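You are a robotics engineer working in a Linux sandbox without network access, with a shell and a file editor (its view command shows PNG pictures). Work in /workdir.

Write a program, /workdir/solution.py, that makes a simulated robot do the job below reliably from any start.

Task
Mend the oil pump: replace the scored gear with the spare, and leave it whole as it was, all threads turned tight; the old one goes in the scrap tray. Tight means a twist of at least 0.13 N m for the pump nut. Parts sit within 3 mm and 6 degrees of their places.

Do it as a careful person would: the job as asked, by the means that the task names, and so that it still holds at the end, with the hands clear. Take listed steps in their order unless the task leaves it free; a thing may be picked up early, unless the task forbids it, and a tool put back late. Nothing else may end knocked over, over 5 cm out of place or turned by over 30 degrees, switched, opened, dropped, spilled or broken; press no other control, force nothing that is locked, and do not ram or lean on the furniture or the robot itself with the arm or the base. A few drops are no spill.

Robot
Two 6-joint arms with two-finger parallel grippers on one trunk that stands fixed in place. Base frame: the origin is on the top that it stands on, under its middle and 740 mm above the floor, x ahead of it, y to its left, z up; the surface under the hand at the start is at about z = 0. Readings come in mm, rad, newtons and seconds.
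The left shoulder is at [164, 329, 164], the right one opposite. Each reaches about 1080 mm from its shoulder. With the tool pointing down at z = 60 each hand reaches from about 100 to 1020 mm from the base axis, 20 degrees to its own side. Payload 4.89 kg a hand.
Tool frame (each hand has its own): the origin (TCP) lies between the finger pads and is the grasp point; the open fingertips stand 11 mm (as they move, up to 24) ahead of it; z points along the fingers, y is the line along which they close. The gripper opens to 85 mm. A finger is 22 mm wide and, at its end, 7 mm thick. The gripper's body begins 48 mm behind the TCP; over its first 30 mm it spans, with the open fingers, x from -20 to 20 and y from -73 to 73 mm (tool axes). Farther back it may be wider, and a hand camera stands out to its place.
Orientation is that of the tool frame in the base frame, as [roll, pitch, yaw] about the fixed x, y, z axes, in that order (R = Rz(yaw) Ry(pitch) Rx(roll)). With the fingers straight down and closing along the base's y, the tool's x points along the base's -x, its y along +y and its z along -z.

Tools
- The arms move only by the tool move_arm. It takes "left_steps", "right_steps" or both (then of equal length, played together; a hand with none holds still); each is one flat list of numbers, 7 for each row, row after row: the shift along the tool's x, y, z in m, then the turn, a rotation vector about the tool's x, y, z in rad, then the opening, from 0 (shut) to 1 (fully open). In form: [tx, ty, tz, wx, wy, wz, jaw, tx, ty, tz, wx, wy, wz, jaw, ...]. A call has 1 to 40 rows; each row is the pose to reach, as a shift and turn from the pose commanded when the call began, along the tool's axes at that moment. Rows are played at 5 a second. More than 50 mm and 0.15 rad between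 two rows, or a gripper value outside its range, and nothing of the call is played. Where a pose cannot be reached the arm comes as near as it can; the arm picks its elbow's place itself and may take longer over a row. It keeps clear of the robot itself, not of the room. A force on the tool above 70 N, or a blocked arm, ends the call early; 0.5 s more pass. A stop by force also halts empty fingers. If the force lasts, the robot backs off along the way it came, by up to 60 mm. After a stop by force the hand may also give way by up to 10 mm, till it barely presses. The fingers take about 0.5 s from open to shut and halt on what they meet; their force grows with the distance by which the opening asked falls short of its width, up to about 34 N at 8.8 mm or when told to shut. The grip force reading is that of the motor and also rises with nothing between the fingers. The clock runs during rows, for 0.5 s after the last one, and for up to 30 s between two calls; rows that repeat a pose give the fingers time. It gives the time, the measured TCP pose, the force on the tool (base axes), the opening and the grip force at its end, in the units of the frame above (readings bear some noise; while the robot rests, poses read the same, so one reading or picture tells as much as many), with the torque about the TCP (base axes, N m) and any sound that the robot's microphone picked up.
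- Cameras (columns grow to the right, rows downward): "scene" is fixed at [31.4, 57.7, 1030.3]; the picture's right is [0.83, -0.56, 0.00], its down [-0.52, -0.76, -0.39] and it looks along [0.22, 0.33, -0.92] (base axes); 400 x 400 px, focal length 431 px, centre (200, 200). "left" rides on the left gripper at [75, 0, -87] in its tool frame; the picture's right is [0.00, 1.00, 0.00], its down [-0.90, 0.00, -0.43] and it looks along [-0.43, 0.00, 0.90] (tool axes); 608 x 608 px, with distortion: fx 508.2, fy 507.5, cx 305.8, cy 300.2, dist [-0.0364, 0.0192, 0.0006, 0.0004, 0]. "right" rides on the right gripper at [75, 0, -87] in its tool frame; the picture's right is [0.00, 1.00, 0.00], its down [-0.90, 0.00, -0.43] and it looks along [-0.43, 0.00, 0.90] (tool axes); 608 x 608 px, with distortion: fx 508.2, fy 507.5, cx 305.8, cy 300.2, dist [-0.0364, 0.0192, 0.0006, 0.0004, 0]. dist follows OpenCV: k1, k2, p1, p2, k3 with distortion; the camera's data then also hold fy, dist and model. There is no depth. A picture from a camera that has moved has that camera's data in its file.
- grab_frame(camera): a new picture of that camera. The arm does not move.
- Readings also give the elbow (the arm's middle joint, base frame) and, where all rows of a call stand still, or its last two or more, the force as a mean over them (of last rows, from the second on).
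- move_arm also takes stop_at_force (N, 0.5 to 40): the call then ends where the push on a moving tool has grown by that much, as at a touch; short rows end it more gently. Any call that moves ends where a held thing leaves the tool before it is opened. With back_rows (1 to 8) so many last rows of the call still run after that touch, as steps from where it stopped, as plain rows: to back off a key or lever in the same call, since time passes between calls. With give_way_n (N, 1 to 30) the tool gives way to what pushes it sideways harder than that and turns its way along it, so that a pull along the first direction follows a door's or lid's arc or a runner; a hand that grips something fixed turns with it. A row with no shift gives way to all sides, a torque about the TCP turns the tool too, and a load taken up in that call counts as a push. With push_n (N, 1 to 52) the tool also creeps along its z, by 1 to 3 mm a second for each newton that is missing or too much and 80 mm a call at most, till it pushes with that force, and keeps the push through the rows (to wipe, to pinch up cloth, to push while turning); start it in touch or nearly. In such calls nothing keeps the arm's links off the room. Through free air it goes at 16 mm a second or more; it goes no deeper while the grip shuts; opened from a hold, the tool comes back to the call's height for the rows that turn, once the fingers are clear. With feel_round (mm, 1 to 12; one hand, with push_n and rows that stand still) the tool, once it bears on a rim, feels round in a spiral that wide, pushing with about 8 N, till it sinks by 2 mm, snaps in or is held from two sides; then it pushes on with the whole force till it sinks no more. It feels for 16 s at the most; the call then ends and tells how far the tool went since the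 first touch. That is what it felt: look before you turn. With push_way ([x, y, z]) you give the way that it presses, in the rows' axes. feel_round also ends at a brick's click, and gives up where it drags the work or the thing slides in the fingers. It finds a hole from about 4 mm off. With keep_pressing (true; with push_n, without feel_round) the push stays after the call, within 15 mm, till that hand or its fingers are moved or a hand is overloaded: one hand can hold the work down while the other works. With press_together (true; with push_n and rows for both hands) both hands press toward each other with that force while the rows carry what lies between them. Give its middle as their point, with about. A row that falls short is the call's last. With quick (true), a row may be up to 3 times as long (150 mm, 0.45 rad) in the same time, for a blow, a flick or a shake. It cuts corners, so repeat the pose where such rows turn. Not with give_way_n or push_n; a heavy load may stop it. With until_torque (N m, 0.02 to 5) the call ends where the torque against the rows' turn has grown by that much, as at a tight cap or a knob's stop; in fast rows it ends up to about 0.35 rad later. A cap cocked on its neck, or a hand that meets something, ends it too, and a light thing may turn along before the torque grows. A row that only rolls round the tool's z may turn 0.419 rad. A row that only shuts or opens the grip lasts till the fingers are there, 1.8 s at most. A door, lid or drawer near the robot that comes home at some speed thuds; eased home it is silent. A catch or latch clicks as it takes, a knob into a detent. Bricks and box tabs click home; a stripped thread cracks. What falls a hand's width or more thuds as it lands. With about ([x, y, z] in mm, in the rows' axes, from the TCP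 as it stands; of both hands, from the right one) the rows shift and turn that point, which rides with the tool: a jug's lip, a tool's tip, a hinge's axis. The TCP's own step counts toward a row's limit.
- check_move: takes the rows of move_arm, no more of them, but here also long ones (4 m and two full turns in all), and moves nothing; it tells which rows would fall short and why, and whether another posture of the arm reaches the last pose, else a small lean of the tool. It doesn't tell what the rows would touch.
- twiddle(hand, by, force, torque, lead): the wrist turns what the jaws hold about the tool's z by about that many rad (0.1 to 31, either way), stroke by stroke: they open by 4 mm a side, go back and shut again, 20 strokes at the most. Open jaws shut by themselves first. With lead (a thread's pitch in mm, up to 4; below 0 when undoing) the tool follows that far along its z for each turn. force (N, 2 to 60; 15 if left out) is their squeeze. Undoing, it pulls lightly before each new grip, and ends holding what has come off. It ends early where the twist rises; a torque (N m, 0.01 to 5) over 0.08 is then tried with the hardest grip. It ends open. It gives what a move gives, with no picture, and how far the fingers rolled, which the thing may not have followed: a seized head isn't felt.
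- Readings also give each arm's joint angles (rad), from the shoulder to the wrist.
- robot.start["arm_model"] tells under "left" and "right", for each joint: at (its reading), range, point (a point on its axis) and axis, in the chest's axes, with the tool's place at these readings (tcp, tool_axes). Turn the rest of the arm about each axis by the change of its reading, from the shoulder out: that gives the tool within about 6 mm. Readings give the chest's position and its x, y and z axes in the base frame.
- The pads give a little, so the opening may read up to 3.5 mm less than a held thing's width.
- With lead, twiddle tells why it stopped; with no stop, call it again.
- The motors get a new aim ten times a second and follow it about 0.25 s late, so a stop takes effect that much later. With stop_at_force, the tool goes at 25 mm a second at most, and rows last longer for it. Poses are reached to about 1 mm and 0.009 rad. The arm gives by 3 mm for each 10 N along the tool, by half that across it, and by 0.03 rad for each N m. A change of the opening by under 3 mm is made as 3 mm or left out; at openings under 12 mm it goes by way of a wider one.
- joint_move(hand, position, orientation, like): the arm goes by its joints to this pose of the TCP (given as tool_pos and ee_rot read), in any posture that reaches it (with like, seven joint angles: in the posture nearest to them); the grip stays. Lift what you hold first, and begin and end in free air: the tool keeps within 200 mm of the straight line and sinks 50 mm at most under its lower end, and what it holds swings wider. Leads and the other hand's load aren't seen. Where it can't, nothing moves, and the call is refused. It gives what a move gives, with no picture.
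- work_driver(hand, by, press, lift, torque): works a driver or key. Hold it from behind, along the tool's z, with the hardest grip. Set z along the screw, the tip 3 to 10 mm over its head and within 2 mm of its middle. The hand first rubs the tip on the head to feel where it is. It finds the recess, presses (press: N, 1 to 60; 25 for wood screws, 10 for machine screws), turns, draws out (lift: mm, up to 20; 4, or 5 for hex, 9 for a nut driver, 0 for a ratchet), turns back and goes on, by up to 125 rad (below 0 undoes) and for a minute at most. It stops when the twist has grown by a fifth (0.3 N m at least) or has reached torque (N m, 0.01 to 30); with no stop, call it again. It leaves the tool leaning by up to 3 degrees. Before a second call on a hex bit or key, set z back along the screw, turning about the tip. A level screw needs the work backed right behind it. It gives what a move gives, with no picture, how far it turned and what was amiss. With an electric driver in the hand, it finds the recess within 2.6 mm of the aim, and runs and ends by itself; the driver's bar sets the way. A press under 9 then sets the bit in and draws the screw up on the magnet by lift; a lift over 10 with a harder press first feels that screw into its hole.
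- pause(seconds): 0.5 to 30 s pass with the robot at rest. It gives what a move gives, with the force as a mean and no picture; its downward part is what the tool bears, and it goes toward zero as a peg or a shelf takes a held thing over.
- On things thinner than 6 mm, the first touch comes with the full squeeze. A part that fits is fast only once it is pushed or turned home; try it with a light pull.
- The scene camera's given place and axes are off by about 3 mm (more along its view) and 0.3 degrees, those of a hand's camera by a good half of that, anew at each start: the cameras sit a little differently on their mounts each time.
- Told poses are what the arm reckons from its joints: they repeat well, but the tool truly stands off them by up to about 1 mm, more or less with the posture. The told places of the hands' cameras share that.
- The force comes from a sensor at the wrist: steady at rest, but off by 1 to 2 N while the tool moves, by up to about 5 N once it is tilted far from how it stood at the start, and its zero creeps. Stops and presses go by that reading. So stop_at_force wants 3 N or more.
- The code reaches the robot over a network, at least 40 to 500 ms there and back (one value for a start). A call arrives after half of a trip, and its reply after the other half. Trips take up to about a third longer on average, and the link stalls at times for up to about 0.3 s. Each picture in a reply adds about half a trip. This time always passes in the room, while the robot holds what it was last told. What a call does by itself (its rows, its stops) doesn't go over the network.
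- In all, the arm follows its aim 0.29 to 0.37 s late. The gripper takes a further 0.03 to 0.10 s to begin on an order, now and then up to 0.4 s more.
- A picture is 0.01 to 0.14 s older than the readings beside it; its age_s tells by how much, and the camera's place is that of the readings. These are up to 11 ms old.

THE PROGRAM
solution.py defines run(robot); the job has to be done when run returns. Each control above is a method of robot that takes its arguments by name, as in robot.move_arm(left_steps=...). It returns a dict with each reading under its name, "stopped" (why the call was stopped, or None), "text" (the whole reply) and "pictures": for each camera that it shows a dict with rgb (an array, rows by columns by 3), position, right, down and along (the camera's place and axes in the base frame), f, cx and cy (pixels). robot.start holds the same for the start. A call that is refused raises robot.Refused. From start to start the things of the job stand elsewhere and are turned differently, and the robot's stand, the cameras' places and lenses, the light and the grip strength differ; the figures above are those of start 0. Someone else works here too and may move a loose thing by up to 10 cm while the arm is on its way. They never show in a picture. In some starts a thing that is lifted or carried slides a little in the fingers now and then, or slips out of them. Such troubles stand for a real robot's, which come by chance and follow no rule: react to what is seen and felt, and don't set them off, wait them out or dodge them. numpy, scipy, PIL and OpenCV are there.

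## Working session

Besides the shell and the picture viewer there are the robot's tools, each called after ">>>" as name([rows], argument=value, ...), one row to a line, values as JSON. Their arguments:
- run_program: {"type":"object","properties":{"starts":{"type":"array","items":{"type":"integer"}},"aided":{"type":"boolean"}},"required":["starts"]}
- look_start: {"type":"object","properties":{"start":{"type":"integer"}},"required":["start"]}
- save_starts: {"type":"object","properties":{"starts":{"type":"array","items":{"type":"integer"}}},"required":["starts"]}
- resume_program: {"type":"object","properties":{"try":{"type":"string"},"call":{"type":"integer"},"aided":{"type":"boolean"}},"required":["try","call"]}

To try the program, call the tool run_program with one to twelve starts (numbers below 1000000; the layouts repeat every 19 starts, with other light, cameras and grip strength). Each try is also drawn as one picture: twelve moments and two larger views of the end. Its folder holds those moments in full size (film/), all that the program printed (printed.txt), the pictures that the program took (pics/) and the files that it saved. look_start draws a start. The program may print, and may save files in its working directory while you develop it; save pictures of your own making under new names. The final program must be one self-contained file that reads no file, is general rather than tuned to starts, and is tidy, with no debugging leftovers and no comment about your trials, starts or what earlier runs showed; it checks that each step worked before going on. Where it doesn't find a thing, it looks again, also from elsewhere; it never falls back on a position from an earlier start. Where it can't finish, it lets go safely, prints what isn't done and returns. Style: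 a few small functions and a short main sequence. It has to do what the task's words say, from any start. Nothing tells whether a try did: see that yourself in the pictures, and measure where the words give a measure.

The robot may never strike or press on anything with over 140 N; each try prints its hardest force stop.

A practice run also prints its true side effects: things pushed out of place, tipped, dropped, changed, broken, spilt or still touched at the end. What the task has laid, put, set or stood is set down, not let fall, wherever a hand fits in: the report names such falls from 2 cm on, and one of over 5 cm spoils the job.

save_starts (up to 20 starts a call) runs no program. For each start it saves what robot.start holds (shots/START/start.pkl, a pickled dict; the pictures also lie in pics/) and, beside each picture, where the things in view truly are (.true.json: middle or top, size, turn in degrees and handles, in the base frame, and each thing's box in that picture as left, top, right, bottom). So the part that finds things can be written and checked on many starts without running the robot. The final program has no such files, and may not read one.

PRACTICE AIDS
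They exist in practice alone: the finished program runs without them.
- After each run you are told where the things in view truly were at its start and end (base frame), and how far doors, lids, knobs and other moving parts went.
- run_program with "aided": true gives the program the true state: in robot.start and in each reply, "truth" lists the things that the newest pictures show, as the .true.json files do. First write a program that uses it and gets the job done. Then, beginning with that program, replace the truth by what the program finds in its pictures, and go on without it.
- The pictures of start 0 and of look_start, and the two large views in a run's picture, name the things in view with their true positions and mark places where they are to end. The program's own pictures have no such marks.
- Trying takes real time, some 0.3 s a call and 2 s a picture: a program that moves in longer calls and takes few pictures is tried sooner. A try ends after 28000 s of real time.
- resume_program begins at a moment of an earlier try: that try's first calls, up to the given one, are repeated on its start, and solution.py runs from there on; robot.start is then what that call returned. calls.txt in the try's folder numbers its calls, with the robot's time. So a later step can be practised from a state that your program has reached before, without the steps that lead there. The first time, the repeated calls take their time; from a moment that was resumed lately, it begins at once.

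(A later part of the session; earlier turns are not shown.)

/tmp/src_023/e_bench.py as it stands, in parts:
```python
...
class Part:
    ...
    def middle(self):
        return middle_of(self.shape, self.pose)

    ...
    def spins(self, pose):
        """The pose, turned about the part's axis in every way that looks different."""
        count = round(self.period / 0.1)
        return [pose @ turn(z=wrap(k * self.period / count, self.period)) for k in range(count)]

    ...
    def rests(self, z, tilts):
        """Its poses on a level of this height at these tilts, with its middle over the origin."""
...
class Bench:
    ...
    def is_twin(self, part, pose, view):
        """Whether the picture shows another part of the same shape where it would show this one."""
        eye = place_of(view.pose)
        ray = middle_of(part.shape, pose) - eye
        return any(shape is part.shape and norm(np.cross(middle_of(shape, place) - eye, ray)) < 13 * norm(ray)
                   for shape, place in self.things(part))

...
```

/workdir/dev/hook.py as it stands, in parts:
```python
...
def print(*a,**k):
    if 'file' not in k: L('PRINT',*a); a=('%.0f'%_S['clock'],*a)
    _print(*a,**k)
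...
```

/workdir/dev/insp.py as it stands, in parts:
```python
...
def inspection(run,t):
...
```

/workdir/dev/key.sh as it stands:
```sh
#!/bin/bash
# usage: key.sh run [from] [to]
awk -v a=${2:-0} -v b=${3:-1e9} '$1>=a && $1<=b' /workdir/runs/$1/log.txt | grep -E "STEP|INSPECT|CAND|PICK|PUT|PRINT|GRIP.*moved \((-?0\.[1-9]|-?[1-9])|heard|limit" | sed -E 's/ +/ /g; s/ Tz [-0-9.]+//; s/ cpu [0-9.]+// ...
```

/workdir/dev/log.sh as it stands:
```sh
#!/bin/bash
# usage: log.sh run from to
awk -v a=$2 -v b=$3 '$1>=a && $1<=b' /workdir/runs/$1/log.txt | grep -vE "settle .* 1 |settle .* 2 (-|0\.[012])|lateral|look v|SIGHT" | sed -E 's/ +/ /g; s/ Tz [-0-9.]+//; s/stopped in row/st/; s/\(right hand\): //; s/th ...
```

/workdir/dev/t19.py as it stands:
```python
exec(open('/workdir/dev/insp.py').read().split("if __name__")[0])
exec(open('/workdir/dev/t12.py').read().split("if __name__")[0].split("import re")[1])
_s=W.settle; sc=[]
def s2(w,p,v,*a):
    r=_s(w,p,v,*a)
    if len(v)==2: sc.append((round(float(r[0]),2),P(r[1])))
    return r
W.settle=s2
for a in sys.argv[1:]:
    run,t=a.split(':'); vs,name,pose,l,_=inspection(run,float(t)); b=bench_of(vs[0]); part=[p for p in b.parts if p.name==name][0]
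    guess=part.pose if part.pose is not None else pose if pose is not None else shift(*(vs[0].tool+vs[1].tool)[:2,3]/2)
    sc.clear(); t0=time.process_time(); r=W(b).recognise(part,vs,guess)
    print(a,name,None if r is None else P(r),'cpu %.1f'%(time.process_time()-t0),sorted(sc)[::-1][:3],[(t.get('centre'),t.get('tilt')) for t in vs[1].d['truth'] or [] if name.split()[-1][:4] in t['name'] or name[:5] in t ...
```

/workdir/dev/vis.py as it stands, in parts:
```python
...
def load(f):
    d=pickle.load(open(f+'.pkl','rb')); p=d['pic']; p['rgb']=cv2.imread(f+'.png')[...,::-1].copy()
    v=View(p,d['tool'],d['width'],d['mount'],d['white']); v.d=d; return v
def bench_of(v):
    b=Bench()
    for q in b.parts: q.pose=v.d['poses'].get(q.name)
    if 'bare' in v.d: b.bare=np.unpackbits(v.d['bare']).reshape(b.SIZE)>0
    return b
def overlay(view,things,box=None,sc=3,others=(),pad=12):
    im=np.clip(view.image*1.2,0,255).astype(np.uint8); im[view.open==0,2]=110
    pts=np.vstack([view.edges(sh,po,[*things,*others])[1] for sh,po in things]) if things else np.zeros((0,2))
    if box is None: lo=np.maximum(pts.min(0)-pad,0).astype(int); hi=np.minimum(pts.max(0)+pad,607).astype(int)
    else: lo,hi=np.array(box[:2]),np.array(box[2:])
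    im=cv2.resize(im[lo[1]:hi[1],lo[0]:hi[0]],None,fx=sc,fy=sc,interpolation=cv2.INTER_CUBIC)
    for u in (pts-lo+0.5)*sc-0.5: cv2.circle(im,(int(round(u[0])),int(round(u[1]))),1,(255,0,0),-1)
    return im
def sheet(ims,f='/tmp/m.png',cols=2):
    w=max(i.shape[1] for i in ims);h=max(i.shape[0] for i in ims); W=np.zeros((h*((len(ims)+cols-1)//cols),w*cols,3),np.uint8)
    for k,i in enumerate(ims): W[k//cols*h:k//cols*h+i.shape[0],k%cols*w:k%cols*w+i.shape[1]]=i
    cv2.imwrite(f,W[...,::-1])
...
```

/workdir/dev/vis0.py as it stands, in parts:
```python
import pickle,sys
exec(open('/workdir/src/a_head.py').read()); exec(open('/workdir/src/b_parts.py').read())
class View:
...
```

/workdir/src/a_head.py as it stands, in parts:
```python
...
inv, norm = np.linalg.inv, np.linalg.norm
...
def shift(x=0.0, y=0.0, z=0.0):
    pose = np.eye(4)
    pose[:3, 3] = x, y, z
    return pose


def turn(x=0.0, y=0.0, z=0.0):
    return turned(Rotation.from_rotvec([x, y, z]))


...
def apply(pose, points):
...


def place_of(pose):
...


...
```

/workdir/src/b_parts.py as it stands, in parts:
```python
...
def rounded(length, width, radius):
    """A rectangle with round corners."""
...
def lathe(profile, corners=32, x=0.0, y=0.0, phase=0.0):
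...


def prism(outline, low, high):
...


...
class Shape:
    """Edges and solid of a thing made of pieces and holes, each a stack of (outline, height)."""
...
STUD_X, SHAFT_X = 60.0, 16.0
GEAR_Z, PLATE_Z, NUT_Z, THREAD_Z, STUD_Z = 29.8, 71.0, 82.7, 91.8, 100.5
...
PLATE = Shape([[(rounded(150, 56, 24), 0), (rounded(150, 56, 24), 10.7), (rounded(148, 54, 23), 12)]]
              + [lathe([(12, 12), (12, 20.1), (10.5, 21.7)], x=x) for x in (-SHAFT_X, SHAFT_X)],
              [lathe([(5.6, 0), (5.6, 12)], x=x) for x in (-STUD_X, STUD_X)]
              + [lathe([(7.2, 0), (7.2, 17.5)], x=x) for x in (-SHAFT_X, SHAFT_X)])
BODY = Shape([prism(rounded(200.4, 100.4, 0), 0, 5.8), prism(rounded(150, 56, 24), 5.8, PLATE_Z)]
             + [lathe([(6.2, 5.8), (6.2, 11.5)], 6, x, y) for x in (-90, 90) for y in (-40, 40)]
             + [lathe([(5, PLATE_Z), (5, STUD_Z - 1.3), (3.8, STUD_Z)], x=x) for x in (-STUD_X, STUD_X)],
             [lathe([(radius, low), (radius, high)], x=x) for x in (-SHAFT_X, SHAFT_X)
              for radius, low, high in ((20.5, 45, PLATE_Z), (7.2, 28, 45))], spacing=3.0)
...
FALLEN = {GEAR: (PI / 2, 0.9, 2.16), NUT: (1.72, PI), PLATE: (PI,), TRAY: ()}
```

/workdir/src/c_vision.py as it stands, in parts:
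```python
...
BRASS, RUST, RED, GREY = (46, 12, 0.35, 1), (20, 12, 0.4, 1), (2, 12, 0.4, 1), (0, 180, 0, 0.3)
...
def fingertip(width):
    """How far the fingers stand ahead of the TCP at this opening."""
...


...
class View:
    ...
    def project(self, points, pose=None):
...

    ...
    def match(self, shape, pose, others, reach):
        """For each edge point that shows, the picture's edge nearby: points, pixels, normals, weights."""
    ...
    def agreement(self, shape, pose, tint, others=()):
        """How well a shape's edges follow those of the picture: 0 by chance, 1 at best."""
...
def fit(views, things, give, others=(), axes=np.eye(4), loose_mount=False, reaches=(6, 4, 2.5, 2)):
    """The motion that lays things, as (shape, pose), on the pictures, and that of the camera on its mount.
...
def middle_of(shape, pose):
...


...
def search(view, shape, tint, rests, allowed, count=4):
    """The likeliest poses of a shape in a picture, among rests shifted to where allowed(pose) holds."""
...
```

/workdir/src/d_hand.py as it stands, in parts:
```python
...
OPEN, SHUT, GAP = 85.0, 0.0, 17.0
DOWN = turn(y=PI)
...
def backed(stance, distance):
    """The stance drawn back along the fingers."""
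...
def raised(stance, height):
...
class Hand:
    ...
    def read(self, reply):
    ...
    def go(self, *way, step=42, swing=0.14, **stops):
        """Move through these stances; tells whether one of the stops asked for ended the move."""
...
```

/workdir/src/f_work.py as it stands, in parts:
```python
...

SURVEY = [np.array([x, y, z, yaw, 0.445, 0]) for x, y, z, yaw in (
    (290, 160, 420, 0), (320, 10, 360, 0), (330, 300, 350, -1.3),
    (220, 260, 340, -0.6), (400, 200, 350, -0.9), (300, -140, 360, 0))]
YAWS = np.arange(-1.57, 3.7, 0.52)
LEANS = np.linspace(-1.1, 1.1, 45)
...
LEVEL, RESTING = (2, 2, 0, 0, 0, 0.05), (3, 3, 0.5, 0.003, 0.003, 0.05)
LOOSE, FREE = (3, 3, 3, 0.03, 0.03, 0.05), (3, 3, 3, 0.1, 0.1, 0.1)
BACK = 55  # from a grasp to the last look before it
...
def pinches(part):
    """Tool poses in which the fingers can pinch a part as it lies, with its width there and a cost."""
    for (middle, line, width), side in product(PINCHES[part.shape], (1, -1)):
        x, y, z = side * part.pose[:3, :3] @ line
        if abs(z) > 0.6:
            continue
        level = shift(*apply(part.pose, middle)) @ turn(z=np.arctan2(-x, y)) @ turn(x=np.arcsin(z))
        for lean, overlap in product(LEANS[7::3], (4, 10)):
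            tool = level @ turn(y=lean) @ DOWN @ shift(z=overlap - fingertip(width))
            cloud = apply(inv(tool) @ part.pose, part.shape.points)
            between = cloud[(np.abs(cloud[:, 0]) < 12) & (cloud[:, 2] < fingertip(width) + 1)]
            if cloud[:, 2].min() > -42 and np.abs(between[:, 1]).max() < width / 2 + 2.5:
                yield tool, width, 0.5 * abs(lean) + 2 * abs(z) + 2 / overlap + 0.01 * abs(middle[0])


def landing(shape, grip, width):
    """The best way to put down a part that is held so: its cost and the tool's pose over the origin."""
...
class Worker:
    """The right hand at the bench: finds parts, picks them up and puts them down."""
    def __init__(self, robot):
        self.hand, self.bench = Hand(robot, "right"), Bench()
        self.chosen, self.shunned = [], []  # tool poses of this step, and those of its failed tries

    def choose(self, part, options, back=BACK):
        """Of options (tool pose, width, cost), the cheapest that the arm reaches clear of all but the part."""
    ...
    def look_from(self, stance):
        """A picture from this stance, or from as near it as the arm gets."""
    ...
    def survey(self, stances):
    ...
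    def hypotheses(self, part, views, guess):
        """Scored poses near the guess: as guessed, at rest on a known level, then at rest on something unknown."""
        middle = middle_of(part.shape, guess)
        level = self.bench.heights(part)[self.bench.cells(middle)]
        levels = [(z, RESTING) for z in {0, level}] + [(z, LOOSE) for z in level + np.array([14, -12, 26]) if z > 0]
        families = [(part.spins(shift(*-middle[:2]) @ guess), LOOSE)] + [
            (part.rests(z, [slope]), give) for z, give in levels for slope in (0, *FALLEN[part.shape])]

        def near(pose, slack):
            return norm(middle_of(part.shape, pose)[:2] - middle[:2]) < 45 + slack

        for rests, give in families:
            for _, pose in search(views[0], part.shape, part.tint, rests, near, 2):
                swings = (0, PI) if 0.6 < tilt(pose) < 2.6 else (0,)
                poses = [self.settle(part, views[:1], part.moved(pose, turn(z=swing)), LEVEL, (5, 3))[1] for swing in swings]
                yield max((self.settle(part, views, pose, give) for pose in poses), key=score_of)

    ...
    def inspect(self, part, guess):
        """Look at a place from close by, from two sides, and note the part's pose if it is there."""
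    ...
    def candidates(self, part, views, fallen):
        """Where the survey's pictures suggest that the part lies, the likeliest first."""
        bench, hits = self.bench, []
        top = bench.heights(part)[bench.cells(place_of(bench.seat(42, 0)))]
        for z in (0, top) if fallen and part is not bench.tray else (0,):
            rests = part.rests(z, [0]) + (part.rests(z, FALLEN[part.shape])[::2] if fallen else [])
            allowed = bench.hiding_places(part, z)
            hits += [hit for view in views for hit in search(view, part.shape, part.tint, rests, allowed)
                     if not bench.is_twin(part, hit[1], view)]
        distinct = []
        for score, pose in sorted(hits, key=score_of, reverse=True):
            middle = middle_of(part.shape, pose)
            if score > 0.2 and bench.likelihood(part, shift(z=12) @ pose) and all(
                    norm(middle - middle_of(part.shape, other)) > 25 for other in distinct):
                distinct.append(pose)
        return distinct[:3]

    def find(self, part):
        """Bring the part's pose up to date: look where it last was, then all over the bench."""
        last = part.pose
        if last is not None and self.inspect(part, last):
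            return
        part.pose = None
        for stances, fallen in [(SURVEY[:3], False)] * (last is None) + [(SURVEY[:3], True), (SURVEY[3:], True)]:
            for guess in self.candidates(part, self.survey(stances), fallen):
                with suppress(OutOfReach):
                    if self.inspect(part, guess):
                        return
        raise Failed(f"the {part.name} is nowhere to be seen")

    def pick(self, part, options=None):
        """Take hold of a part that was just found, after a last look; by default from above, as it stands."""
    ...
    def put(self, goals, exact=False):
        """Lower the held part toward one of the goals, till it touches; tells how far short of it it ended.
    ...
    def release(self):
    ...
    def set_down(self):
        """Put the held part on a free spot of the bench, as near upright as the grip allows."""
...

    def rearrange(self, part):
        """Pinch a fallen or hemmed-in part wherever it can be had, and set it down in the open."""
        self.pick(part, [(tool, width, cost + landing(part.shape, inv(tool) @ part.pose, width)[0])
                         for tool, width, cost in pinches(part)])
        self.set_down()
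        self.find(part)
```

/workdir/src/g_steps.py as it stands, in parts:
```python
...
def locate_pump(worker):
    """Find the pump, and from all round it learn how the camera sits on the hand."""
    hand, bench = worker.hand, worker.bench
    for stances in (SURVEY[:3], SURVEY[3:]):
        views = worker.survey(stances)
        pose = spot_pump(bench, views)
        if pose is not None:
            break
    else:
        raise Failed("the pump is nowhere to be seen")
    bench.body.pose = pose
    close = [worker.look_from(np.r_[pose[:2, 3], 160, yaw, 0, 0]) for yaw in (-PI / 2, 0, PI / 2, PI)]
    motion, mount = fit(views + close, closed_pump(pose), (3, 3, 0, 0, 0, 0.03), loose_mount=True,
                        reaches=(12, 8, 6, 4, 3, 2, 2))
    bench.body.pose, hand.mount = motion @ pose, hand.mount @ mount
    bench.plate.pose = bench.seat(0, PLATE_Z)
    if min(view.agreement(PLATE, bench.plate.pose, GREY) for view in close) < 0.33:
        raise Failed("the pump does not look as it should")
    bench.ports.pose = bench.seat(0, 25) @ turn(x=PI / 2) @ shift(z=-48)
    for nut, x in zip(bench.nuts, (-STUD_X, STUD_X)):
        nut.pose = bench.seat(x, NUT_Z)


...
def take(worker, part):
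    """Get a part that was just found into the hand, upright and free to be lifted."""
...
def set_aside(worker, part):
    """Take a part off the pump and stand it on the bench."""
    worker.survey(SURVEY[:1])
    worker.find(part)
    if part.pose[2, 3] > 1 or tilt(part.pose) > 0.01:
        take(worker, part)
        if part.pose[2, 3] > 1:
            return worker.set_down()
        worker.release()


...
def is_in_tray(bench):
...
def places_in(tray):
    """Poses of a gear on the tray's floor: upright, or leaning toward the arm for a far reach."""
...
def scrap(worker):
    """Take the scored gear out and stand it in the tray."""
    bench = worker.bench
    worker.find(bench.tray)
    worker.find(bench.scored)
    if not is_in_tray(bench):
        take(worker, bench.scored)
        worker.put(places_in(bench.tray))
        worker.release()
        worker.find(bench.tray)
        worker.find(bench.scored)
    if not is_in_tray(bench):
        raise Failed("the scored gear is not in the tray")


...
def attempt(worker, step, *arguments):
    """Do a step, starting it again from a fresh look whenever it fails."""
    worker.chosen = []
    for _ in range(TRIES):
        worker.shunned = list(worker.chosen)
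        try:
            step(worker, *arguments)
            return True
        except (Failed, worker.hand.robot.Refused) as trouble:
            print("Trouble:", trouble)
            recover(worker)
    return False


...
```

View /tmp/m.png

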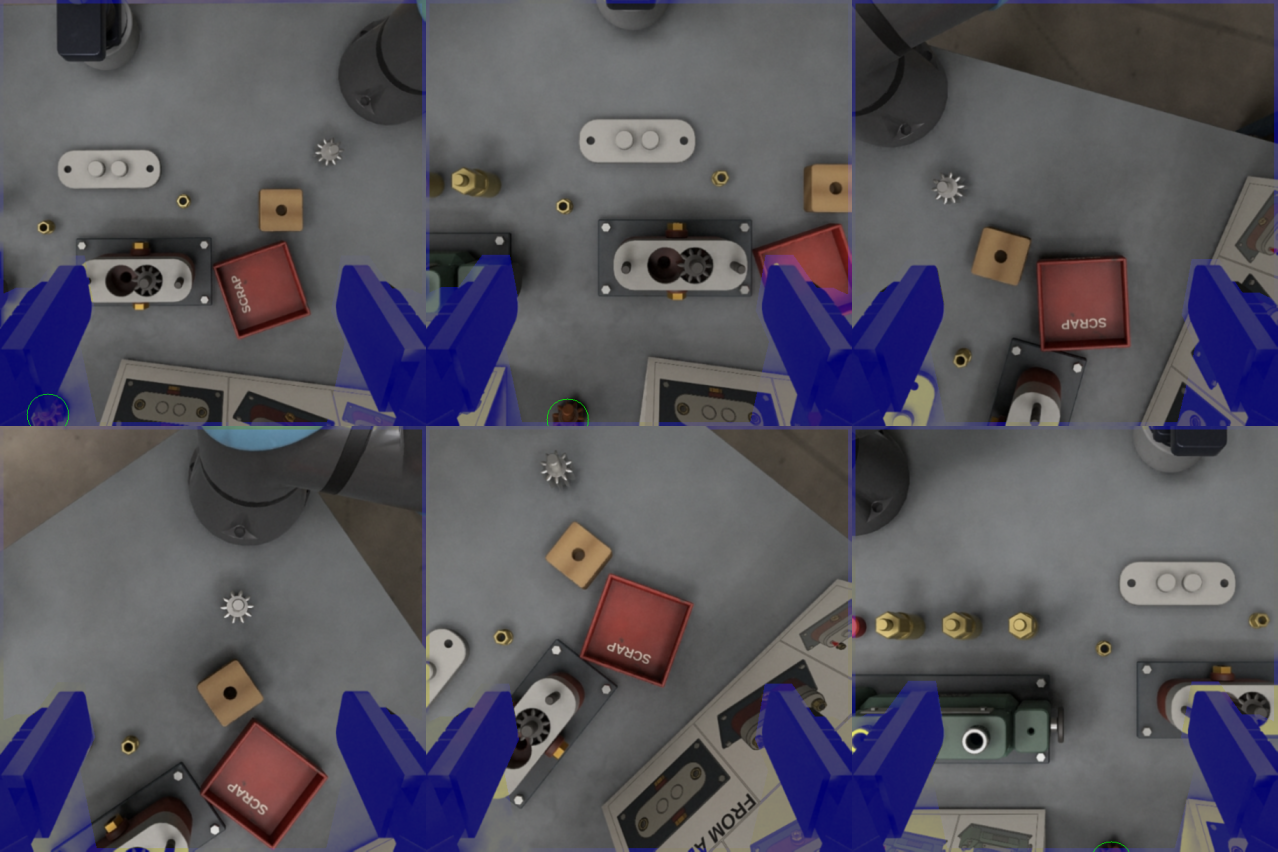

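```bash
cd /workdir && python3 - <<'E'
def sub(f,a,b):
    s=open(f).read(); assert s.count(a)==1,(f,a,s.count(a)); open(f,'w').write(s.replace(a,b))
f='src/f_work.py'
sub(f,"""SURVEY = [np.array([x, y, z, yaw, 0.445, 0]) for x, y, z, yaw in (
    (290, 160, 420, 0), (320, 10, 360, 0), (330, 300, 350, -1.3),
    (220, 260, 340, -0.6), (400, 200, 350, -0.9), (300, -140, 360, 0))]
""","""# Rounds of stances from which the camera looks straight down at the bench.
SURVEYS = [[np.array([x, y, z, yaw, 0.445, 0]) for x, y, z, yaw in stances] for stances in (
    [(290, 160, 420, 0), (320, 10, 360, 0), (330, 300, 350, -1.3)],
    [(220, 260, 340, -0.6), (400, 200, 350, -0.9), (300, -140, 360, 0)],
    [(470, -60, 360, 0), (480, 130, 360, -0.5), (260, 0, 360, 1.57)])]
""")
sub(f,"""        self.chosen, self.shunned = [], []  # tool poses of this step, and those of its failed tries
""","""        self.chosen, self.shunned = [], []  # tool poses of this step, and those of its failed tries
        self.searched = []                  # places where this step has looked in vain
""")
sub(f,"""        levels = [(z, RESTING) for z in {0, level}] + [(z, LOOSE) for z in level + np.array([14, -12, 26]) if z > 0]
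        families = [(part.spins(shift(*-middle[:2]) @ guess), LOOSE)] + [
            (part.rests(z, [slope]), give) for z, give in levels for slope in (0, *FALLEN[part.shape])]
""","""        slopes = (0, *FALLEN[part.shape])
        families = [(part.spins(shift(*-middle[:2]) @ guess), LOOSE)]
        families += [(part.rests(z, [slope]), RESTING) for z in {0, level} for slope in slopes]
        families += [(part.rests(z, [slope]), LOOSE if slope in slopes else FREE)
                     for z in level + np.array([14, 2, -12, 26]) if z > 0 for slope in (*slopes, 0.45)]
""")
sub(f,"""            hits += [hit for view in views for hit in search(view, part.shape, part.tint, rests, allowed)
                     if not bench.is_twin(part, hit[1], view)]
""","""            hits += [(score - 0.15 * sum(norm(middle_of(part.shape, pose) - place) < 40 for place in self.searched), pose)
                     for view in views for score, pose in search(view, part.shape, part.tint, rests, allowed, 6)
                     if not bench.is_twin(part, pose, view)]
""")
sub(f,"""        for stances, fallen in [(SURVEY[:3], False)] * (last is None) + [(SURVEY[:3], True), (SURVEY[3:], True)]:
            for guess in self.candidates(part, self.survey(stances), fallen):
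                with suppress(OutOfReach):
                    if self.inspect(part, guess):
                        return
""","""        for stances, fallen in [(SURVEYS[0], False)] * (last is None) + [(stances, True) for stances in SURVEYS]:
            for guess in self.candidates(part, self.survey(stances), fallen):
                with suppress(OutOfReach):
                    if self.inspect(part, guess):
                        return
                self.searched.append(middle_of(part.shape, guess))
""")
g='src/g_steps.py'
sub(g,"for stances in (SURVEY[:3], SURVEY[3:]):","for stances in SURVEYS:")
sub(g,"worker.survey(SURVEY[:1])","worker.survey(SURVEYS[0][:1])")
sub(g,"    worker.chosen = []\n","    worker.chosen, worker.searched = [], []\n")
E
dev/key.sh 023_start14 405 1320 | grep -E "INSPECT scored.*(True|False \()|PRINT|PICK"
```

```text
 405.6 #239 PICK scored gear (350.5 39.1 30.4|-108.4 0.0) T scored gear (350 39 59) yaw -72.0 tilt 0 d=(0.5 0.1 0.4) w 14.0
 411.1 #242 PRINT INJECTED drop of scored gear at (355.5 73.4 114.8|-109.3 0.2)
 411.1 #242 PRINT Trouble: the scored gear slipped out of the fingers
 422.8 #253 INSPECT scored gear False (350.5 39.1 30.4|-108.4 0.0) T scored gear (349 38 77) yaw -43.0 tilt 32 d=(1.5 1.1 -17.6)
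 614.7 #298 PRINT Trouble: the scored gear is nowhere to be seen
 880.9 #374 PRINT Trouble: the scored gear is nowhere to be seen
1135.2 #445 PRINT Trouble: the scored gear is nowhere to be seen
1253.0 #486 INSPECT scored gear True (355.9 53.3 53.5|-75.1 33.1) T scored gear (349 38 77) yaw -43.0 tilt 32 d=(-0.2 1.2 0.8)
1288.6 #489 PRINT Trouble: the scored gear is no longer where it was
1304.4 #500 INSPECT scored gear True (357.6 51.7 53.3|-76.1 32.6) T scored gear (349 38 77) yaw -43.0 tilt 32 d=(0.8 0.1 0.7)
1314.6 #506 PICK scored gear (357.4 51.8 53.3|-76.0 32.6) T scored gear (349 38 77) yaw -43.0 tilt 32 d=(0.6 0.3 0.7) w 14.0
```

```bash
cd /workdir && python3 - <<'E'
def sub(f,a,b):
    s=open(f).read(); assert s.count(a)==1,(f,a,s.count(a)); open(f,'w').write(s.replace(a,b))
f='src/f_work.py'
sub(f,"""                self.searched.append(middle_of(part.shape, guess))
""","""                self.searched.append(middle_of(part.shape, guess))
        part.pose = last
""")
E
OMP_NUM_THREADS=1 python3 dev/t19.py 023_start14:422.8 023_start14:1253 023_start14:1304 023_start7:974.9 023_start17:200 023_start14:1736 2>&1 | cut -c1-260; dev/key.sh 023_start17 185 215;  dev/key.sh 023_start14 1720 1800
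```

```text
023_start14:422.8 scored gear (354.8 52.0 50.2|-74.8 28.5) cpu 43.9 [(0.71, '(354.8 52.0 50.2|-74.8 28.5)'), (0.71, '(351.5 47.7 50.4|-77.8 22.6)'), (0.69, '(353.1 56.8 52.7|-73.5 36.0)')] [([350.0, 72.0, 52.0], 0), ([349.0, 38.0, 77.0], 32), ([260.0, 255.0, 1
023_start14:1253 scored gear (356.7 52.9 52.9|-75.6 33.1) cpu 0.4 [(0.94, '(356.7 52.9 52.9|-75.6 33.1)')] [([350.0, 72.0, 52.0], 0), ([349.0, 38.0, 77.0], 32), ([260.0, 255.0, 12.0], 0)]
023_start14:1304 scored gear (357.6 51.7 53.3|-76.1 32.6) cpu 0.5 [(1.02, '(357.6 51.7 53.3|-76.1 32.6)')] [([350.0, 72.0, 52.0], 0), ([349.0, 38.0, 77.0], 32), ([260.0, 255.0, 12.0], 0)]
023_start7:974.9 first nut (306.9 -11.5 5.6|-15.5 0.0) cpu 2.3 [(1.01, '(306.9 -11.5 5.6|-15.5 0.0)'), (0.86, '(306.3 -11.7 7.2|-15.7 0.8)'), (0.66, '(305.3 -12.7 14.7|-148.4 180.0)')] [([245.0, 113.0, 8.0], 0), ([307.0, -12.0, 16.0], 0)]
023_start17:200 first nut (311.1 -4.6 14.4|-161.2 180.0) cpu 1.7 [(1.01, '(311.1 -4.6 14.4|-161.2 180.0)'), (0.51, '(319.0 -10.1 10.7|-35.9 98.6)'), (0.4, '(306.3 0.2 10.3|142.3 98.6)')] [([350.0, 115.0, 90.0], 0), ([311.0, -4.0, 16.0], 0)]
023_start14:1736 second nut (335.1 -34.0 7.0|10.0 0.8) cpu 0.3 [(1.04, '(335.1 -34.0 7.0|10.0 0.8)')] [([350.0, 115.0, 90.0], 0), ([334.0, -36.0, 16.0], 0)]
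 186.8 #97 move 10 (297.4 -5.6 128.7) y2.21 w 31.3 F (0.0 0.3 0.5) heard: thud
 186.8 #97 PRINT INJECTED drop of first nut at (297.4 -5.6 100.6|96.8 0.5)
 186.8 #97 PRINT Trouble: the first nut slipped out of the fingers
 200.4 #107 INSPECT first nut True (311.1 -4.6 14.4|-161.2 180.0) T pump nut (311 -4 16) yaw -68.0 tilt 0 d=(0.1 -0.6 -9.1)
 200.4 #107 PRINT Trouble: the hand has no room at the first nut
 213.5 #117 INSPECT first nut True (311.8 -4.2 6.3|-7.7 0.0) T pump nut (311 -4 16) yaw -68.0 tilt 0 d=(0.8 -0.2 -2.2)
 213.5 #117 PRINT Trouble: the hand has no room at the first nut
1731.6 #721 INSPECT first nut True (350.5 116.0 83.1|106.6 0.0) T pump nut (350 115 90) yaw -134.0 tilt 0 d=(0.5 1.0 0.6)
1731.6 #721 STEP fasten second nut 60.0
1736.5 #726 INSPECT second nut True (335.1 -34.0 7.0|10.0 0.0) T pump nut (334 -36 16) yaw -51.0 tilt 0 d=(1.1 2.0 -1.5)
1736.5 #726 PRINT Trouble: the hand has no room at the second nut
1742.8 #732 INSPECT second nut True (335.5 -34.1 5.7|9.9 0.0) T pump nut (334 -36 16) yaw -51.0 tilt 0 d=(1.5 1.9 -2.8)
1742.8 #732 PRINT Trouble: the hand has no room at the second nut
1751.1 #738 INSPECT second nut True (335.4 -34.7 6.8|11.2 0.0) T pump nut (334 -36 16) yaw -51.0 tilt 0 d=(1.4 1.3 -1.7)
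1751.1 #738 PRINT Trouble: the hand has no room at the second nut
1757.5 #744 INSPECT second nut True (335.7 -35.0 5.7|8.1 0.0) T pump nut (334 -36 16) yaw -51.0 tilt 0 d=(1.7 1.0 -2.8)
1757.5 #744 PRINT Trouble: the hand has no room at the second nut
1768.4 #750 INSPECT second nut True (334.8 -34.2 7.7|9.7 0.0) T pump nut (334 -36 16) yaw -51.0 tilt 0 d=(0.8 1.8 -0.8)
1777.8 #756 PICK second nut (335.0 -34.3 7.7|9.8 0.0) T pump nut (334 -36 16) yaw -51.0 tilt 0 d=(1.0 1.7 -0.8) w 19.6
1789.5 #761 PUT (282.0 -102.3 -0.5|28.2 0.0) short -0.5
1796.3 #768 INSPECT second nut True (282.8 -102.7 0.0|27.9 0.0) T pump nut (282 -104 8) yaw -32.0 tilt 0 d=(0.8 1.3 -0.5)
```

```bash
cd /workdir && cat > /tmp/a.py <<'E'
exec(open('/workdir/dev/insp.py').read().split("if __name__")[0])
ims=[]
for run,t in (('023_start17',213.5),('023_start14',1742.8)):
    vs,name,pose,l,_=inspection(run,t); b=bench_of(vs[0]); v=vs[0]
    c=v.project(place_of(pose)).astype(int); box=(max(c[0]-90,0),max(c[1]-70,0),min(c[0]+90,607),min(c[1]+70,607))
    ims.append(overlay(v,[(BODY,b.body.pose)],box=box,sc=4))
sheet(ims,cols=2)
E
python3 /tmp/a.py; python3 -c "
import json;d=json.load(open([f for f in __import__('glob').glob('/workdir/shots/0/**/*scene*.true.json',recursive=True)][0]))
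for t in (d if isinstance(d,list) else d.get('things',d)): print({k:v for k,v in t.items() if k!='box'})" | grep -i pump | cut -c1-250
```

```text
{'name': 'pump end plate', 'centre': [300.0, 105.0, 81.0], 'size': [150.0, 56.0, 22.0], 'yaw': -90.0, 'tilt': 0, 'foot_top_z': [71.0, 92.0]}
{'name': 'pump nut', 'centre': [300.0, 165.0, 90.0], 'size': [21.0, 21.0, 15.0], 'yaw': -90.0, 'tilt': 0, 'foot_top_z': [83.0, 98.0]}
{'name': 'pump nut', 'centre': [300.0, 45.0, 90.0], 'size': [21.0, 21.0, 15.0], 'yaw': -90.0, 'tilt': 0, 'foot_top_z': [83.0, 98.0]}
```

View /tmp/m.png

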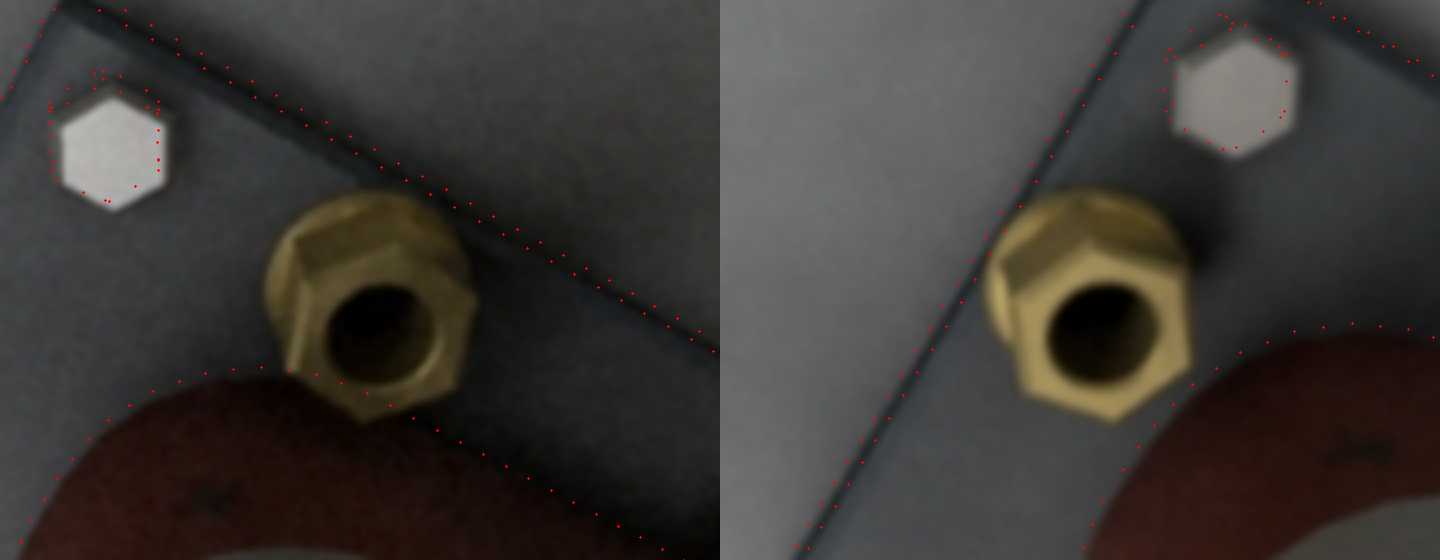

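```bash
cd /workdir && cat > dev/t21.py <<'E'
exec(open('/workdir/dev/vis.py').read())
import re
def body(h,b):
    return Shape([prism(rounded(200.4, 100.4, 0), 0, h), prism(rounded(150, 56, 24), h, PLATE_Z)]
             + [lathe([(6.2, h), (6.2, b)], 6, x, y) for x in (-90, 90) for y in (-40, 40)]
             + [lathe([(5, PLATE_Z), (5, STUD_Z - 1.3), (3.8, STUD_Z)], x=x) for x in (-STUD_X, STUD_X)],
             [lathe([(radius, low), (radius, high)], x=x) for x in (-SHAFT_X, SHAFT_X)
              for radius, low, high in ((20.5, 45, PLATE_Z), (7.2, 28, 45))], spacing=3.0)
for h,b in ((5.8,11.5),(7,12.5),(8,13),(8,14)):
    B=body(h,b); res=[]
    for run in ('021_start19','021_start20','021_start22','021_start24','021_start27','023_start14'):
        vs=[load('runs/%s/v%03d'%(run,n)) for n in range(1,8)]
        pose=pickle.load(open('runs/%s/v008.pkl'%run,'rb'))['poses']['pump']
        things=[(B,pose),(PLATE,pose@shift(z=PLATE_Z))]
        m,mount=fit(vs,things,(3,3,0,0,0,0.03),loose_mount=True,reaches=(12,8,6,4,3,2,2))
        things=[(s,m@p) for s,p in things]
        gaps=[]
        for v in vs:
            pts,pix,nor,w=v.match(*things[0],things,3); g=((v.project(pts)-pix)*nor).sum(1); gaps.append(np.abs(g)[(w>0.3)&(pts[:,2]<16)])
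        t=[t for v in vs for t in v.d['truth'] if 'plate' in t['name']][0]['centre']
        res.append([np.mean([v.agreement(*things[0],GREY,things) for v in vs]),np.mean([v.agreement(*things[1],GREY,things) for v in vs]),np.concatenate(gaps).mean(),*((m@pose)[:2,3]-t[:2]),*mount[:3,3]])
    print(h,b,np.round(np.mean(res,0),3),flush=True)
E
OMP_NUM_THREADS=1 python3 dev/t21.py
```

```text
5.8 11.5 [ 0.753  0.796  0.691  0.261  0.36  -0.318  0.156  0.632]
7 12.5 [ 0.753  0.797  0.697  0.26   0.364 -0.313  0.176  0.492]
8 13 [ 0.759  0.796  0.764  0.261  0.361 -0.31   0.17   0.444]
8 14 [ 0.746  0.796  0.78   0.261  0.359 -0.308  0.162  0.453]
```

```bash
cd /workdir && python3 - <<'E'
def sub(f,a,b):
    s=open(f).read(); assert s.count(a)==1,(f,a,s.count(a)); open(f,'w').write(s.replace(a,b))
sub('src/b_parts.py',"""prism(rounded(200.4, 100.4, 0), 0, 5.8), prism(rounded(150, 56, 24), 5.8, PLATE_Z)]
             + [lathe([(6.2, 5.8), (6.2, 11.5)], 6, x, y)""","""prism(rounded(200.4, 100.4, 0), 0, 8), prism(rounded(150, 56, 24), 8, PLATE_Z)]
             + [lathe([(6.2, 8), (6.2, 13)], 6, x, y)""")
f='src/f_work.py'
sub(f,"""        for lean, overlap in product(LEANS[7::3], (4, 10)):
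            tool = level @ turn(y=lean) @ DOWN @ shift(z=overlap - fingertip(width))
""","""        for lean, overlap, aside in product(LEANS[7::3], (4, 10), (0, -6, 6)):
            tool = level @ turn(y=lean) @ DOWN @ shift(aside, 0, overlap - fingertip(width))
""")
sub(f,"2 / overlap + 0.01 * abs(middle[0])","2 / overlap + 0.1 * abs(aside) + 0.01 * abs(middle[0])")
sub(f,'''    def rearrange(self, part):
        """Pinch a fallen or hemmed-in part wherever it can be had, and set it down in the open."""
        self.pick(part, [(tool, width, cost + landing(part.shape, inv(tool) @ part.pose, width)[0])
                         for tool, width, cost in pinches(part)])
        self.set_down()
        self.find(part)
''','''    def drag(self, part):
        """Press the shut fingers on a part and draw it toward the open bench."""
        hand, middle = self.hand, part.middle()[:2]
        around = self.bench.places[self.bench.bare] - middle
        x, y = np.exp(-norm(around, axis=1) / 25) @ around
        top = shift(*middle, apply(part.pose, part.shape.points)[:, 2].max())
        stance = self.choose(part, [(top @ turn(z=yaw) @ turn(y=lean) @ DOWN @ shift(z=-fingertip(SHUT)), SHUT, abs(lean))
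                                    for yaw in YAWS for lean in LEANS[7::3]])[1]
        hand.jaw = SHUT
        self.look_from(backed(stance, BACK))
        if hand.go(stance + 6 * Z, stance - 8 * Z, step=3, stop_at_force=6):
            hand.go(hand.aim - 3 * Z)
            hand.go(hand.aim + np.r_[x, y, 0, 0, 0, 0] * 50 / np.hypot(x, y), step=5, stop_at_force=30)
        hand.go(backed(hand.aim, BACK))

    def rearrange(self, part):
        """Pinch a fallen or hemmed-in part wherever it can be had and set it down in the open, or else drag it."""
        with suppress(OutOfReach):
            self.pick(part, [(tool, width, cost + landing(part.shape, inv(tool) @ part.pose, width)[0])
                             for tool, width, cost in pinches(part)])
        if self.hand.held:
            self.set_down()
        else:
            self.drag(part)
        self.find(part)
''')
g='src/g_steps.py'
sub(g,"""    if not is_in_tray(bench):
        take(worker, bench.scored)
        worker.put(places_in(bench.tray))
        worker.release()
        worker.find(bench.tray)
        worker.find(bench.scored)
    if not is_in_tray(bench):
""","""    take(worker, bench.scored)
    worker.put(places_in(bench.tray))
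    worker.release()
    worker.find(bench.tray)
    worker.find(bench.scored)
    if not is_in_tray(bench):
""") if False else None
E
cat > dev/resume.py <<'E'
# usage: resume.py RUN CALL FIRSTSTEP [LASTSTEP]  -> dev/eR.py with the state known at the first picture after CALL
import sys,re,pickle,base64,zlib
run,call,first=sys.argv[1],int(sys.argv[2]),int(sys.argv[3]); last=int((sys.argv+[9])[4])
for l in open(f'/workdir/runs/{run}/log.txt'):
    m=re.search(r'#(\d+) +look (v\d+)',l)
    if m and int(m.group(1))>call: break
d=pickle.load(open(f'/workdir/runs/{run}/{m.group(2)}.pkl','rb'))
s={'mount':d['mount'].tolist(),'white':d['white'].tolist(),'poses':{k:None if v is None else v.tolist() for k,v in d['poses'].items()},'bare':base64.b64encode(zlib.compress(d['bare'].tobytes())).decode()}
open('/workdir/dev/eR.py','w').write(f'''
import base64,zlib
STATE={s!r}
def _run(robot):
    w=Worker(robot); b=w.bench; w.hand.mount=np.array(STATE['mount']); w.hand.white=np.array(STATE['white']); w.hand.jaw=w.hand.width
    for q in b.parts: q.pose=None if STATE['poses'][q.name] is None else np.array(STATE['poses'][q.name])
    b.bare=np.unpackbits(np.frombuffer(zlib.decompress(base64.b64decode(STATE['bare'])),np.uint8)).reshape(b.SIZE)>0
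    a,c=b.nuts
    for st in [(locate_pump,),(set_aside,a),(set_aside,c),(set_aside,b.plate),(tell_gears,),(scrap,),(fit_spare,),(fit_plate,),(fasten,a,-STUD_X),(fasten,c,STUD_X)][{first}:{last}+1]:
        ok=attempt(w,*st); print(st[0].__name__,ok)
        if not ok: break
    w.hand.go(raised(w.hand.aim,320))
''')
E
python3 dev/resume.py 023_start1 202 3 3 && dev/build.sh dev/eR.py; grep -c . runs/023_start17/calls.txt; dev/log.sh 023_start17 185 192
```

```text
1429 solution.py
169
 186.8 #97 move 10 (297.4 -5.6 128.7) y2.21 w 31.3 F (0.0 0.3 0.5) heard: thud
 186.8 #97 PRINT INJECTED drop of first nut at (297.4 -5.6 100.6|96.8 0.5)
 186.8 #97 PRINT Trouble: the first nut slipped out of the fingers
 187.8 #98 move 1 (297.3 -6.0 170.9) y2.21 w 31.3 F (0.4 -0.6 -0.4) 
 189.5 #99 move 2 (297.3 -5.9 170.6) y2.21 w 85.2 F (0.6 -0.1 0.0) 
```

>>> resume_program(try="023_start1", call=202, aided=true)

```text
start 1: the program ran to its end; ended at 1070 s after 621 calls; force stops 0; side effects: none; picture: runs/024_start1/film.png
truly, at the start (base frame, mm): spare middle [245.0, 124.0, 29.0], turned 112.0 degrees; pump end plate middle [350.0, 55.0, 81.0], turned -90.0 degrees; scrap tray top [390.0, 315.0, 4.0], turned -90.0 degrees; leaflet middle [603.0, 126.0, 133.0], turned -85.0 degrees; scrap tray middle [390.0, 315.0, 13.0], turned -90.0 degrees; leaflet middle [589.0, -375.0, 133.0], turned -90.0 degrees; starter motor middle [949.0, -111.0, 182.0], turned -100.0 degrees; outlet holder middle [255.0, -190.0, 40.0], turned -90.0 degrees
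truly, at the end (base frame, mm): drive gear middle [350.0, 71.0, 52.0], turned -90.0 degrees; spare middle [216.0, 134.0, 19.0], turned 60.0 degrees; pump end plate middle [137.0, 235.0, 11.0], turned 180.0 degrees; scored gear middle [350.0, 38.0, 59.0], turned -72.0 degrees; scrap tray top [390.0, 315.0, 4.0], turned -90.0 degrees; gear block middle [260.0, 255.0, 12.0], turned -90.0 degrees; scrap tray middle [390.0, 315.0, 13.0], turned -90.0 degrees
480 Trouble: the end plate does not stand up
589 Trouble: the end plate does not stand up
695 Trouble: the end plate does not stand up
760 Trouble: the end plate slipped out of the fingers
809 Trouble: the end plate is no longer where it was
860 Trouble: the end plate slipped out of the fingers
967 Trouble: the end plate does not stand up
1067 Trouble: the end plate does not stand up
1068 set_aside False
```

```bash
cd /workdir && head -3 runs/024_start1/log.txt | cut -c1-100; dev/log.sh 024_start1 340 480 | grep -vE "settle|check" | cut -c1-150
```

```text
   0.0 #0 STEP set_aside end plate
 337.8 #1        move 2  (246.0 47.3 170.3) y1.57 w 84.7 F (0.1 -0.3 -0.5) Tz -0.02 
 342.0 #3        move 17  (291.3 160.6 419.7) y0.05 w 84.7 F (-0.5 -0.2 -0.8) Tz -0.02 
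 342.0 #3 move 17 (291.3 160.6 419.7) y0.05 w 84.7 F (-0.5 -0.2 -0.8) 
 342.0 #5 choose 33 (349.30 54.18 231.53 0.51 -0.00 0.00) w 85.0 cost 0.0 cpu 0.1
 344.9 #6 move 9 (361.0 32.4 231.1) y0.51 w 84.7 F (0.2 0.5 -0.2) 
 346.6 #8 move 4 (336.9 76.5 231.6) y0.51 w 84.7 F (0.6 -0.4 -0.1) 
 346.6 #9 INSPECT end plate False (349.3 54.2 70.6|-90.0 0.0) cpu 20.0
 367.7 #10 move 2 (337.0 76.4 231.6) y0.51 w 84.7 F (0.7 -0.2 -0.1) 
 370.3 #12 move 9 (289.7 158.7 420.1) y0.06 w 84.7 F (0.9 -0.7 -0.3) 
 372.5 #15 move 6 (319.1 9.4 360.7) y0.04 w 84.7 F (0.5 0.8 -0.2) 
 375.9 #18 move 12 (329.5 300.6 349.6) y-1.34 w 84.7 F (0.4 -0.2 -1.0) 
 375.9 #19 CAND end plate (274.1 41.6 0.0|-87.1 0.0) (347.1 54.9 69.0|-87.1 0.0) (350.7 94.9 69.0|87.1 0.0) cpu 7.2
 375.9 #20 choose 33 (274.09 41.56 160.98 0.51 -0.00 0.00) w 85.0 cost 0.0 cpu 0.1
 388.1 #21 move 19 (285.4 18.9 160.9) y0.50 w 84.7 F (-0.8 -0.1 0.1) 
 389.8 #23 move 4 (261.4 63.8 161.0) y0.51 w 84.7 F (0.0 -0.8 -0.5) 
 389.8 #24 INSPECT end plate True (274.2 43.9 20.8|-89.5 179.2) cpu 0.9
 389.8 #25 choose 143 (274.01 43.95 45.43 0.51 -0.00 0.00) w 0.0 cost 0.0 cpu 0.1
 393.5 #26 move 4 (273.8 44.3 100.3) y0.51 w 0.0 F (-0.1 -0.4 -0.1) 
 398.5 #28 move 22 {'stop_at_force': 6} (274.3 44.3 45.2) y0.51 w 0.0 F (-0.3 0.4 1.0) st 22 touch
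 399.5 #29 move 1 (274.3 44.2 45.2) y0.51 w 0.0 F (-2.0 -1.4 8.4) 
 402.4 #30 move 11 {'stop_at_force': 30} (226.0 35.8 45.2) y0.51 w 0.0 F (3.8 0.6 7.0) 
 403.5 #31 move 2 (224.8 35.5 97.6) y0.51 w 0.0 F (-0.1 0.5 -0.4) 
 403.5 #32 choose 33 (274.01 43.95 160.06 0.51 -0.00 0.00) w 85.0 cost 0.0 cpu 0.0
 405.2 #33 move 4 (285.7 20.8 160.5) y0.51 w 85.2 F (-0.2 0.3 -1.2) 
 406.9 #35 move 4 (261.6 66.3 159.1) y0.51 w 85.2 F (-0.3 0.2 -0.4) 
 406.9 #36 INSPECT end plate True (225.7 35.3 20.8|-89.5 179.0) cpu 0.6
 406.9 #37 choose 582 (225.32 60.34 30.33 1.58 0.00 -0.01) w 56 cost 15.3 cpu 0.2
 411.1 #38 move 10 (224.7 60.6 104.8) y1.57 w 73.2 F (0.9 0.3 -0.6) 
 412.3 #39 move 2 (224.8 60.5 85.1) y1.57 w 73.2 F (0.0 0.4 0.2) 
 413.5 #41 move 1 (224.9 60.8 75.9) y1.58 w 73.2 F (0.4 0.1 -0.5) 
 416.6 #42 move 12 {'stop_at_force': 7} (225.3 60.3 31.0) y1.58 w 73.2 F (1.0 0.2 -0.5) 
 417.9 #43 move 2 (225.3 60.0 30.8) y1.58 w 55.9 F (-0.8 -0.3 0.1) 
 417.9 #43 PICK end plate (225.5 35.4 20.8|-89.5 179.0) w 55.9
 417.9 #44 choose 24 (137.92 54.55 31.91 1.57 -0.00 0.00) w 55.9 cost 32.2 cpu 0.0
 422.2 #45 move 17 {'stop_at_force': 20} (225.1 60.0 113.3) y1.58 w 55.9 F (-0.4 0.8 -3.3) 
 425.0 #46 move 10 (138.4 54.6 47.6) y1.58 w 55.9 F (0.2 0.0 -2.3) 
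 426.3 #47 move 3 {'stop_at_force': 7} (138.5 54.7 37.6) y1.58 w 55.9 F (-0.2 -0.1 -2.3) 
 429.0 #48 move 11 {'stop_at_force': 4} (138.3 54.4 30.7) y1.58 w 55.9 F (-0.3 0.5 -2.3) st 10 touch
 429.0 #48 PUT (138.6 29.8 20.7|-89.5 179.2) short -1.3
 430.3 #49 move 2 (138.3 54.3 30.8) y1.58 w 72.7 F (0.0 0.1 0.1) 
 431.4 #50 move 2 (138.5 53.9 80.8) y1.58 w 72.7 F (0.4 -0.3 -0.6) 
 431.4 #51 choose 33 (138.64 29.90 159.96 1.03 -0.00 0.00) w 85.0 cost 0.0 cpu 0.0
 433.7 #52 move 6 (159.8 17.0 160.5) y1.03 w 85.2 F (0.1 -0.3 -1.1) 
 435.4 #54 move 4 (117.0 42.2 159.2) y1.03 w 85.2 F (0.2 -0.2 -0.7) 
 435.4 #55 INSPECT end plate True (138.0 30.1 20.3|-89.4 179.5) cpu 0.6
 435.4 #56 choose 582 (137.71 55.11 23.76 1.58 -0.00 0.00) w 56 cost 15.0 cpu 0.2
 439.0 #57 move 7 (138.7 55.6 79.0) y1.59 w 73.2 F (0.0 0.0 -0.1) 
 440.2 #59 move 1 (137.4 54.5 68.8) y1.58 w 73.2 F (0.7 0.3 0.0) 
 443.3 #60 move 12 {'stop_at_force': 7} (137.6 54.9 23.5) y1.58 w 73.2 F (-0.5 0.4 -0.2) 
 444.9 #61 move 2 (137.6 54.7 23.4) y1.58 w 55.9 F (-0.3 -0.3 -0.2) 
 444.9 #61 PICK end plate (137.9 29.8 20.3|-89.5 179.5) w 55.9
 444.9 #62 choose 24 (138.04 54.79 25.24 1.57 -0.00 0.00) w 55.9 cost 31.5 cpu 0.0
 446.6 #63 move 4 {'stop_at_force': 20} (137.6 54.8 40.4) y1.58 w 55.9 F (0.0 0.3 -3.0) 
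 447.7 #64 move 2 (137.5 54.9 40.6) y1.57 w 55.9 F (0.1 0.4 -2.7) 
 449.0 #65 move 3 {'stop_at_force': 7} (137.4 55.0 30.7) y1.57 w 55.9 F (-0.2 0.3 -2.4) 
 451.8 #66 move 11 {'stop_at_force': 4} (137.3 55.0 23.6) y1.57 w 55.9 F (0.2 0.8 -2.8) st 11 touch
 451.8 #66 PUT (137.2 30.1 20.6|-90.0 179.6) short -1.4
 453.1 #67 move 2 (137.3 55.0 23.6) y1.57 w 73.7 F (0.0 0.5 -0.4) 
 454.2 #68 move 2 (137.1 54.9 73.5) y1.57 w 73.7 F (0.6 0.2 -1.1) 
 454.2 #69 choose 33 (137.14 30.09 159.88 1.03 -0.00 0.00) w 85.0 cost 0.0 cpu 0.0
 456.5 #70 move 6 (158.4 16.4 160.0) y1.03 w 85.2 F (-0.2 0.0 -1.3) 
 458.2 #72 move 4 (116.0 43.2 159.6) y1.03 w 85.2 F (0.5 0.5 -0.4) 
 458.2 #73 INSPECT end plate True (136.8 29.9 20.7|-89.8 179.8) T pump end plate (137 31 11) yaw -90.0 tilt 180 d=(-0.2 -1.0 -1.1) cpu 0.6
 458.2 #74 choose 582 (136.71 54.97 24.08 1.57 -0.00 0.00) w 56 cost 14.9 cpu 0.2
 461.6 #75 move 6 (136.5 55.1 79.4) y1.57 w 73.2 F (-0.6 0.1 0.1) 
 462.8 #77 move 1 (136.3 54.9 68.9) y1.58 w 73.2 F (0.0 -0.4 -0.1) 
 465.9 #78 move 12 {'stop_at_force': 7} (136.4 54.5 23.7) y1.58 w 73.2 F (0.2 0.4 0.1) 
 467.2 #79 move 2 (136.4 54.5 23.6) y1.58 w 55.9 F (-0.2 -0.2 0.3) 
 467.2 #79 PICK end plate (136.7 29.8 20.7|-89.8 179.8) T pump end plate (137 31 11) yaw -90.0 tilt 180 d=(-0.4 -1.2 -1.1) w 55.9
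 467.2 #80 choose 24 (137.91 54.67 24.70 1.57 -0.00 0.00) w 55.9 cost 31.6 cpu 0.0
 468.9 #81 move 4 {'stop_at_force': 20} (136.1 55.1 39.5) y1.58 w 55.9 F (0.3 -0.2 -3.4) 
 470.1 #82 move 2 (137.1 55.2 39.7) y1.58 w 55.9 F (0.1 -0.3 -3.0) 
 471.4 #83 move 3 {'stop_at_force': 7} (137.3 54.7 29.6) y1.58 w 55.9 F (0.4 0.6 -2.8) 
 473.8 #84 move 11 {'stop_at_force': 4} (137.3 54.7 23.6) y1.58 w 55.9 F (0.3 -0.2 -2.6) st 9 touch
 473.8 #84 PUT (137.4 30.0 20.7|-89.8 179.7) short -1.1
 475.1 #85 move 2 (137.2 54.7 23.6) y1.58 w 73.7 F (0.1 -0.1 0.1) 
 476.2 #86 move 2 (137.1 54.9 73.6) y1.58 w 73.7 F (-0.1 0.2 -0.4) 
 476.2 #87 choose 33 (137.35 30.06 159.95 1.03 -0.00 0.00) w 85.0 cost 0.0 cpu 0.0
 478.5 #88 move 6 (158.5 16.9 160.4) y1.03 w 85.2 F (-0.9 0.0 -1.0) 
```

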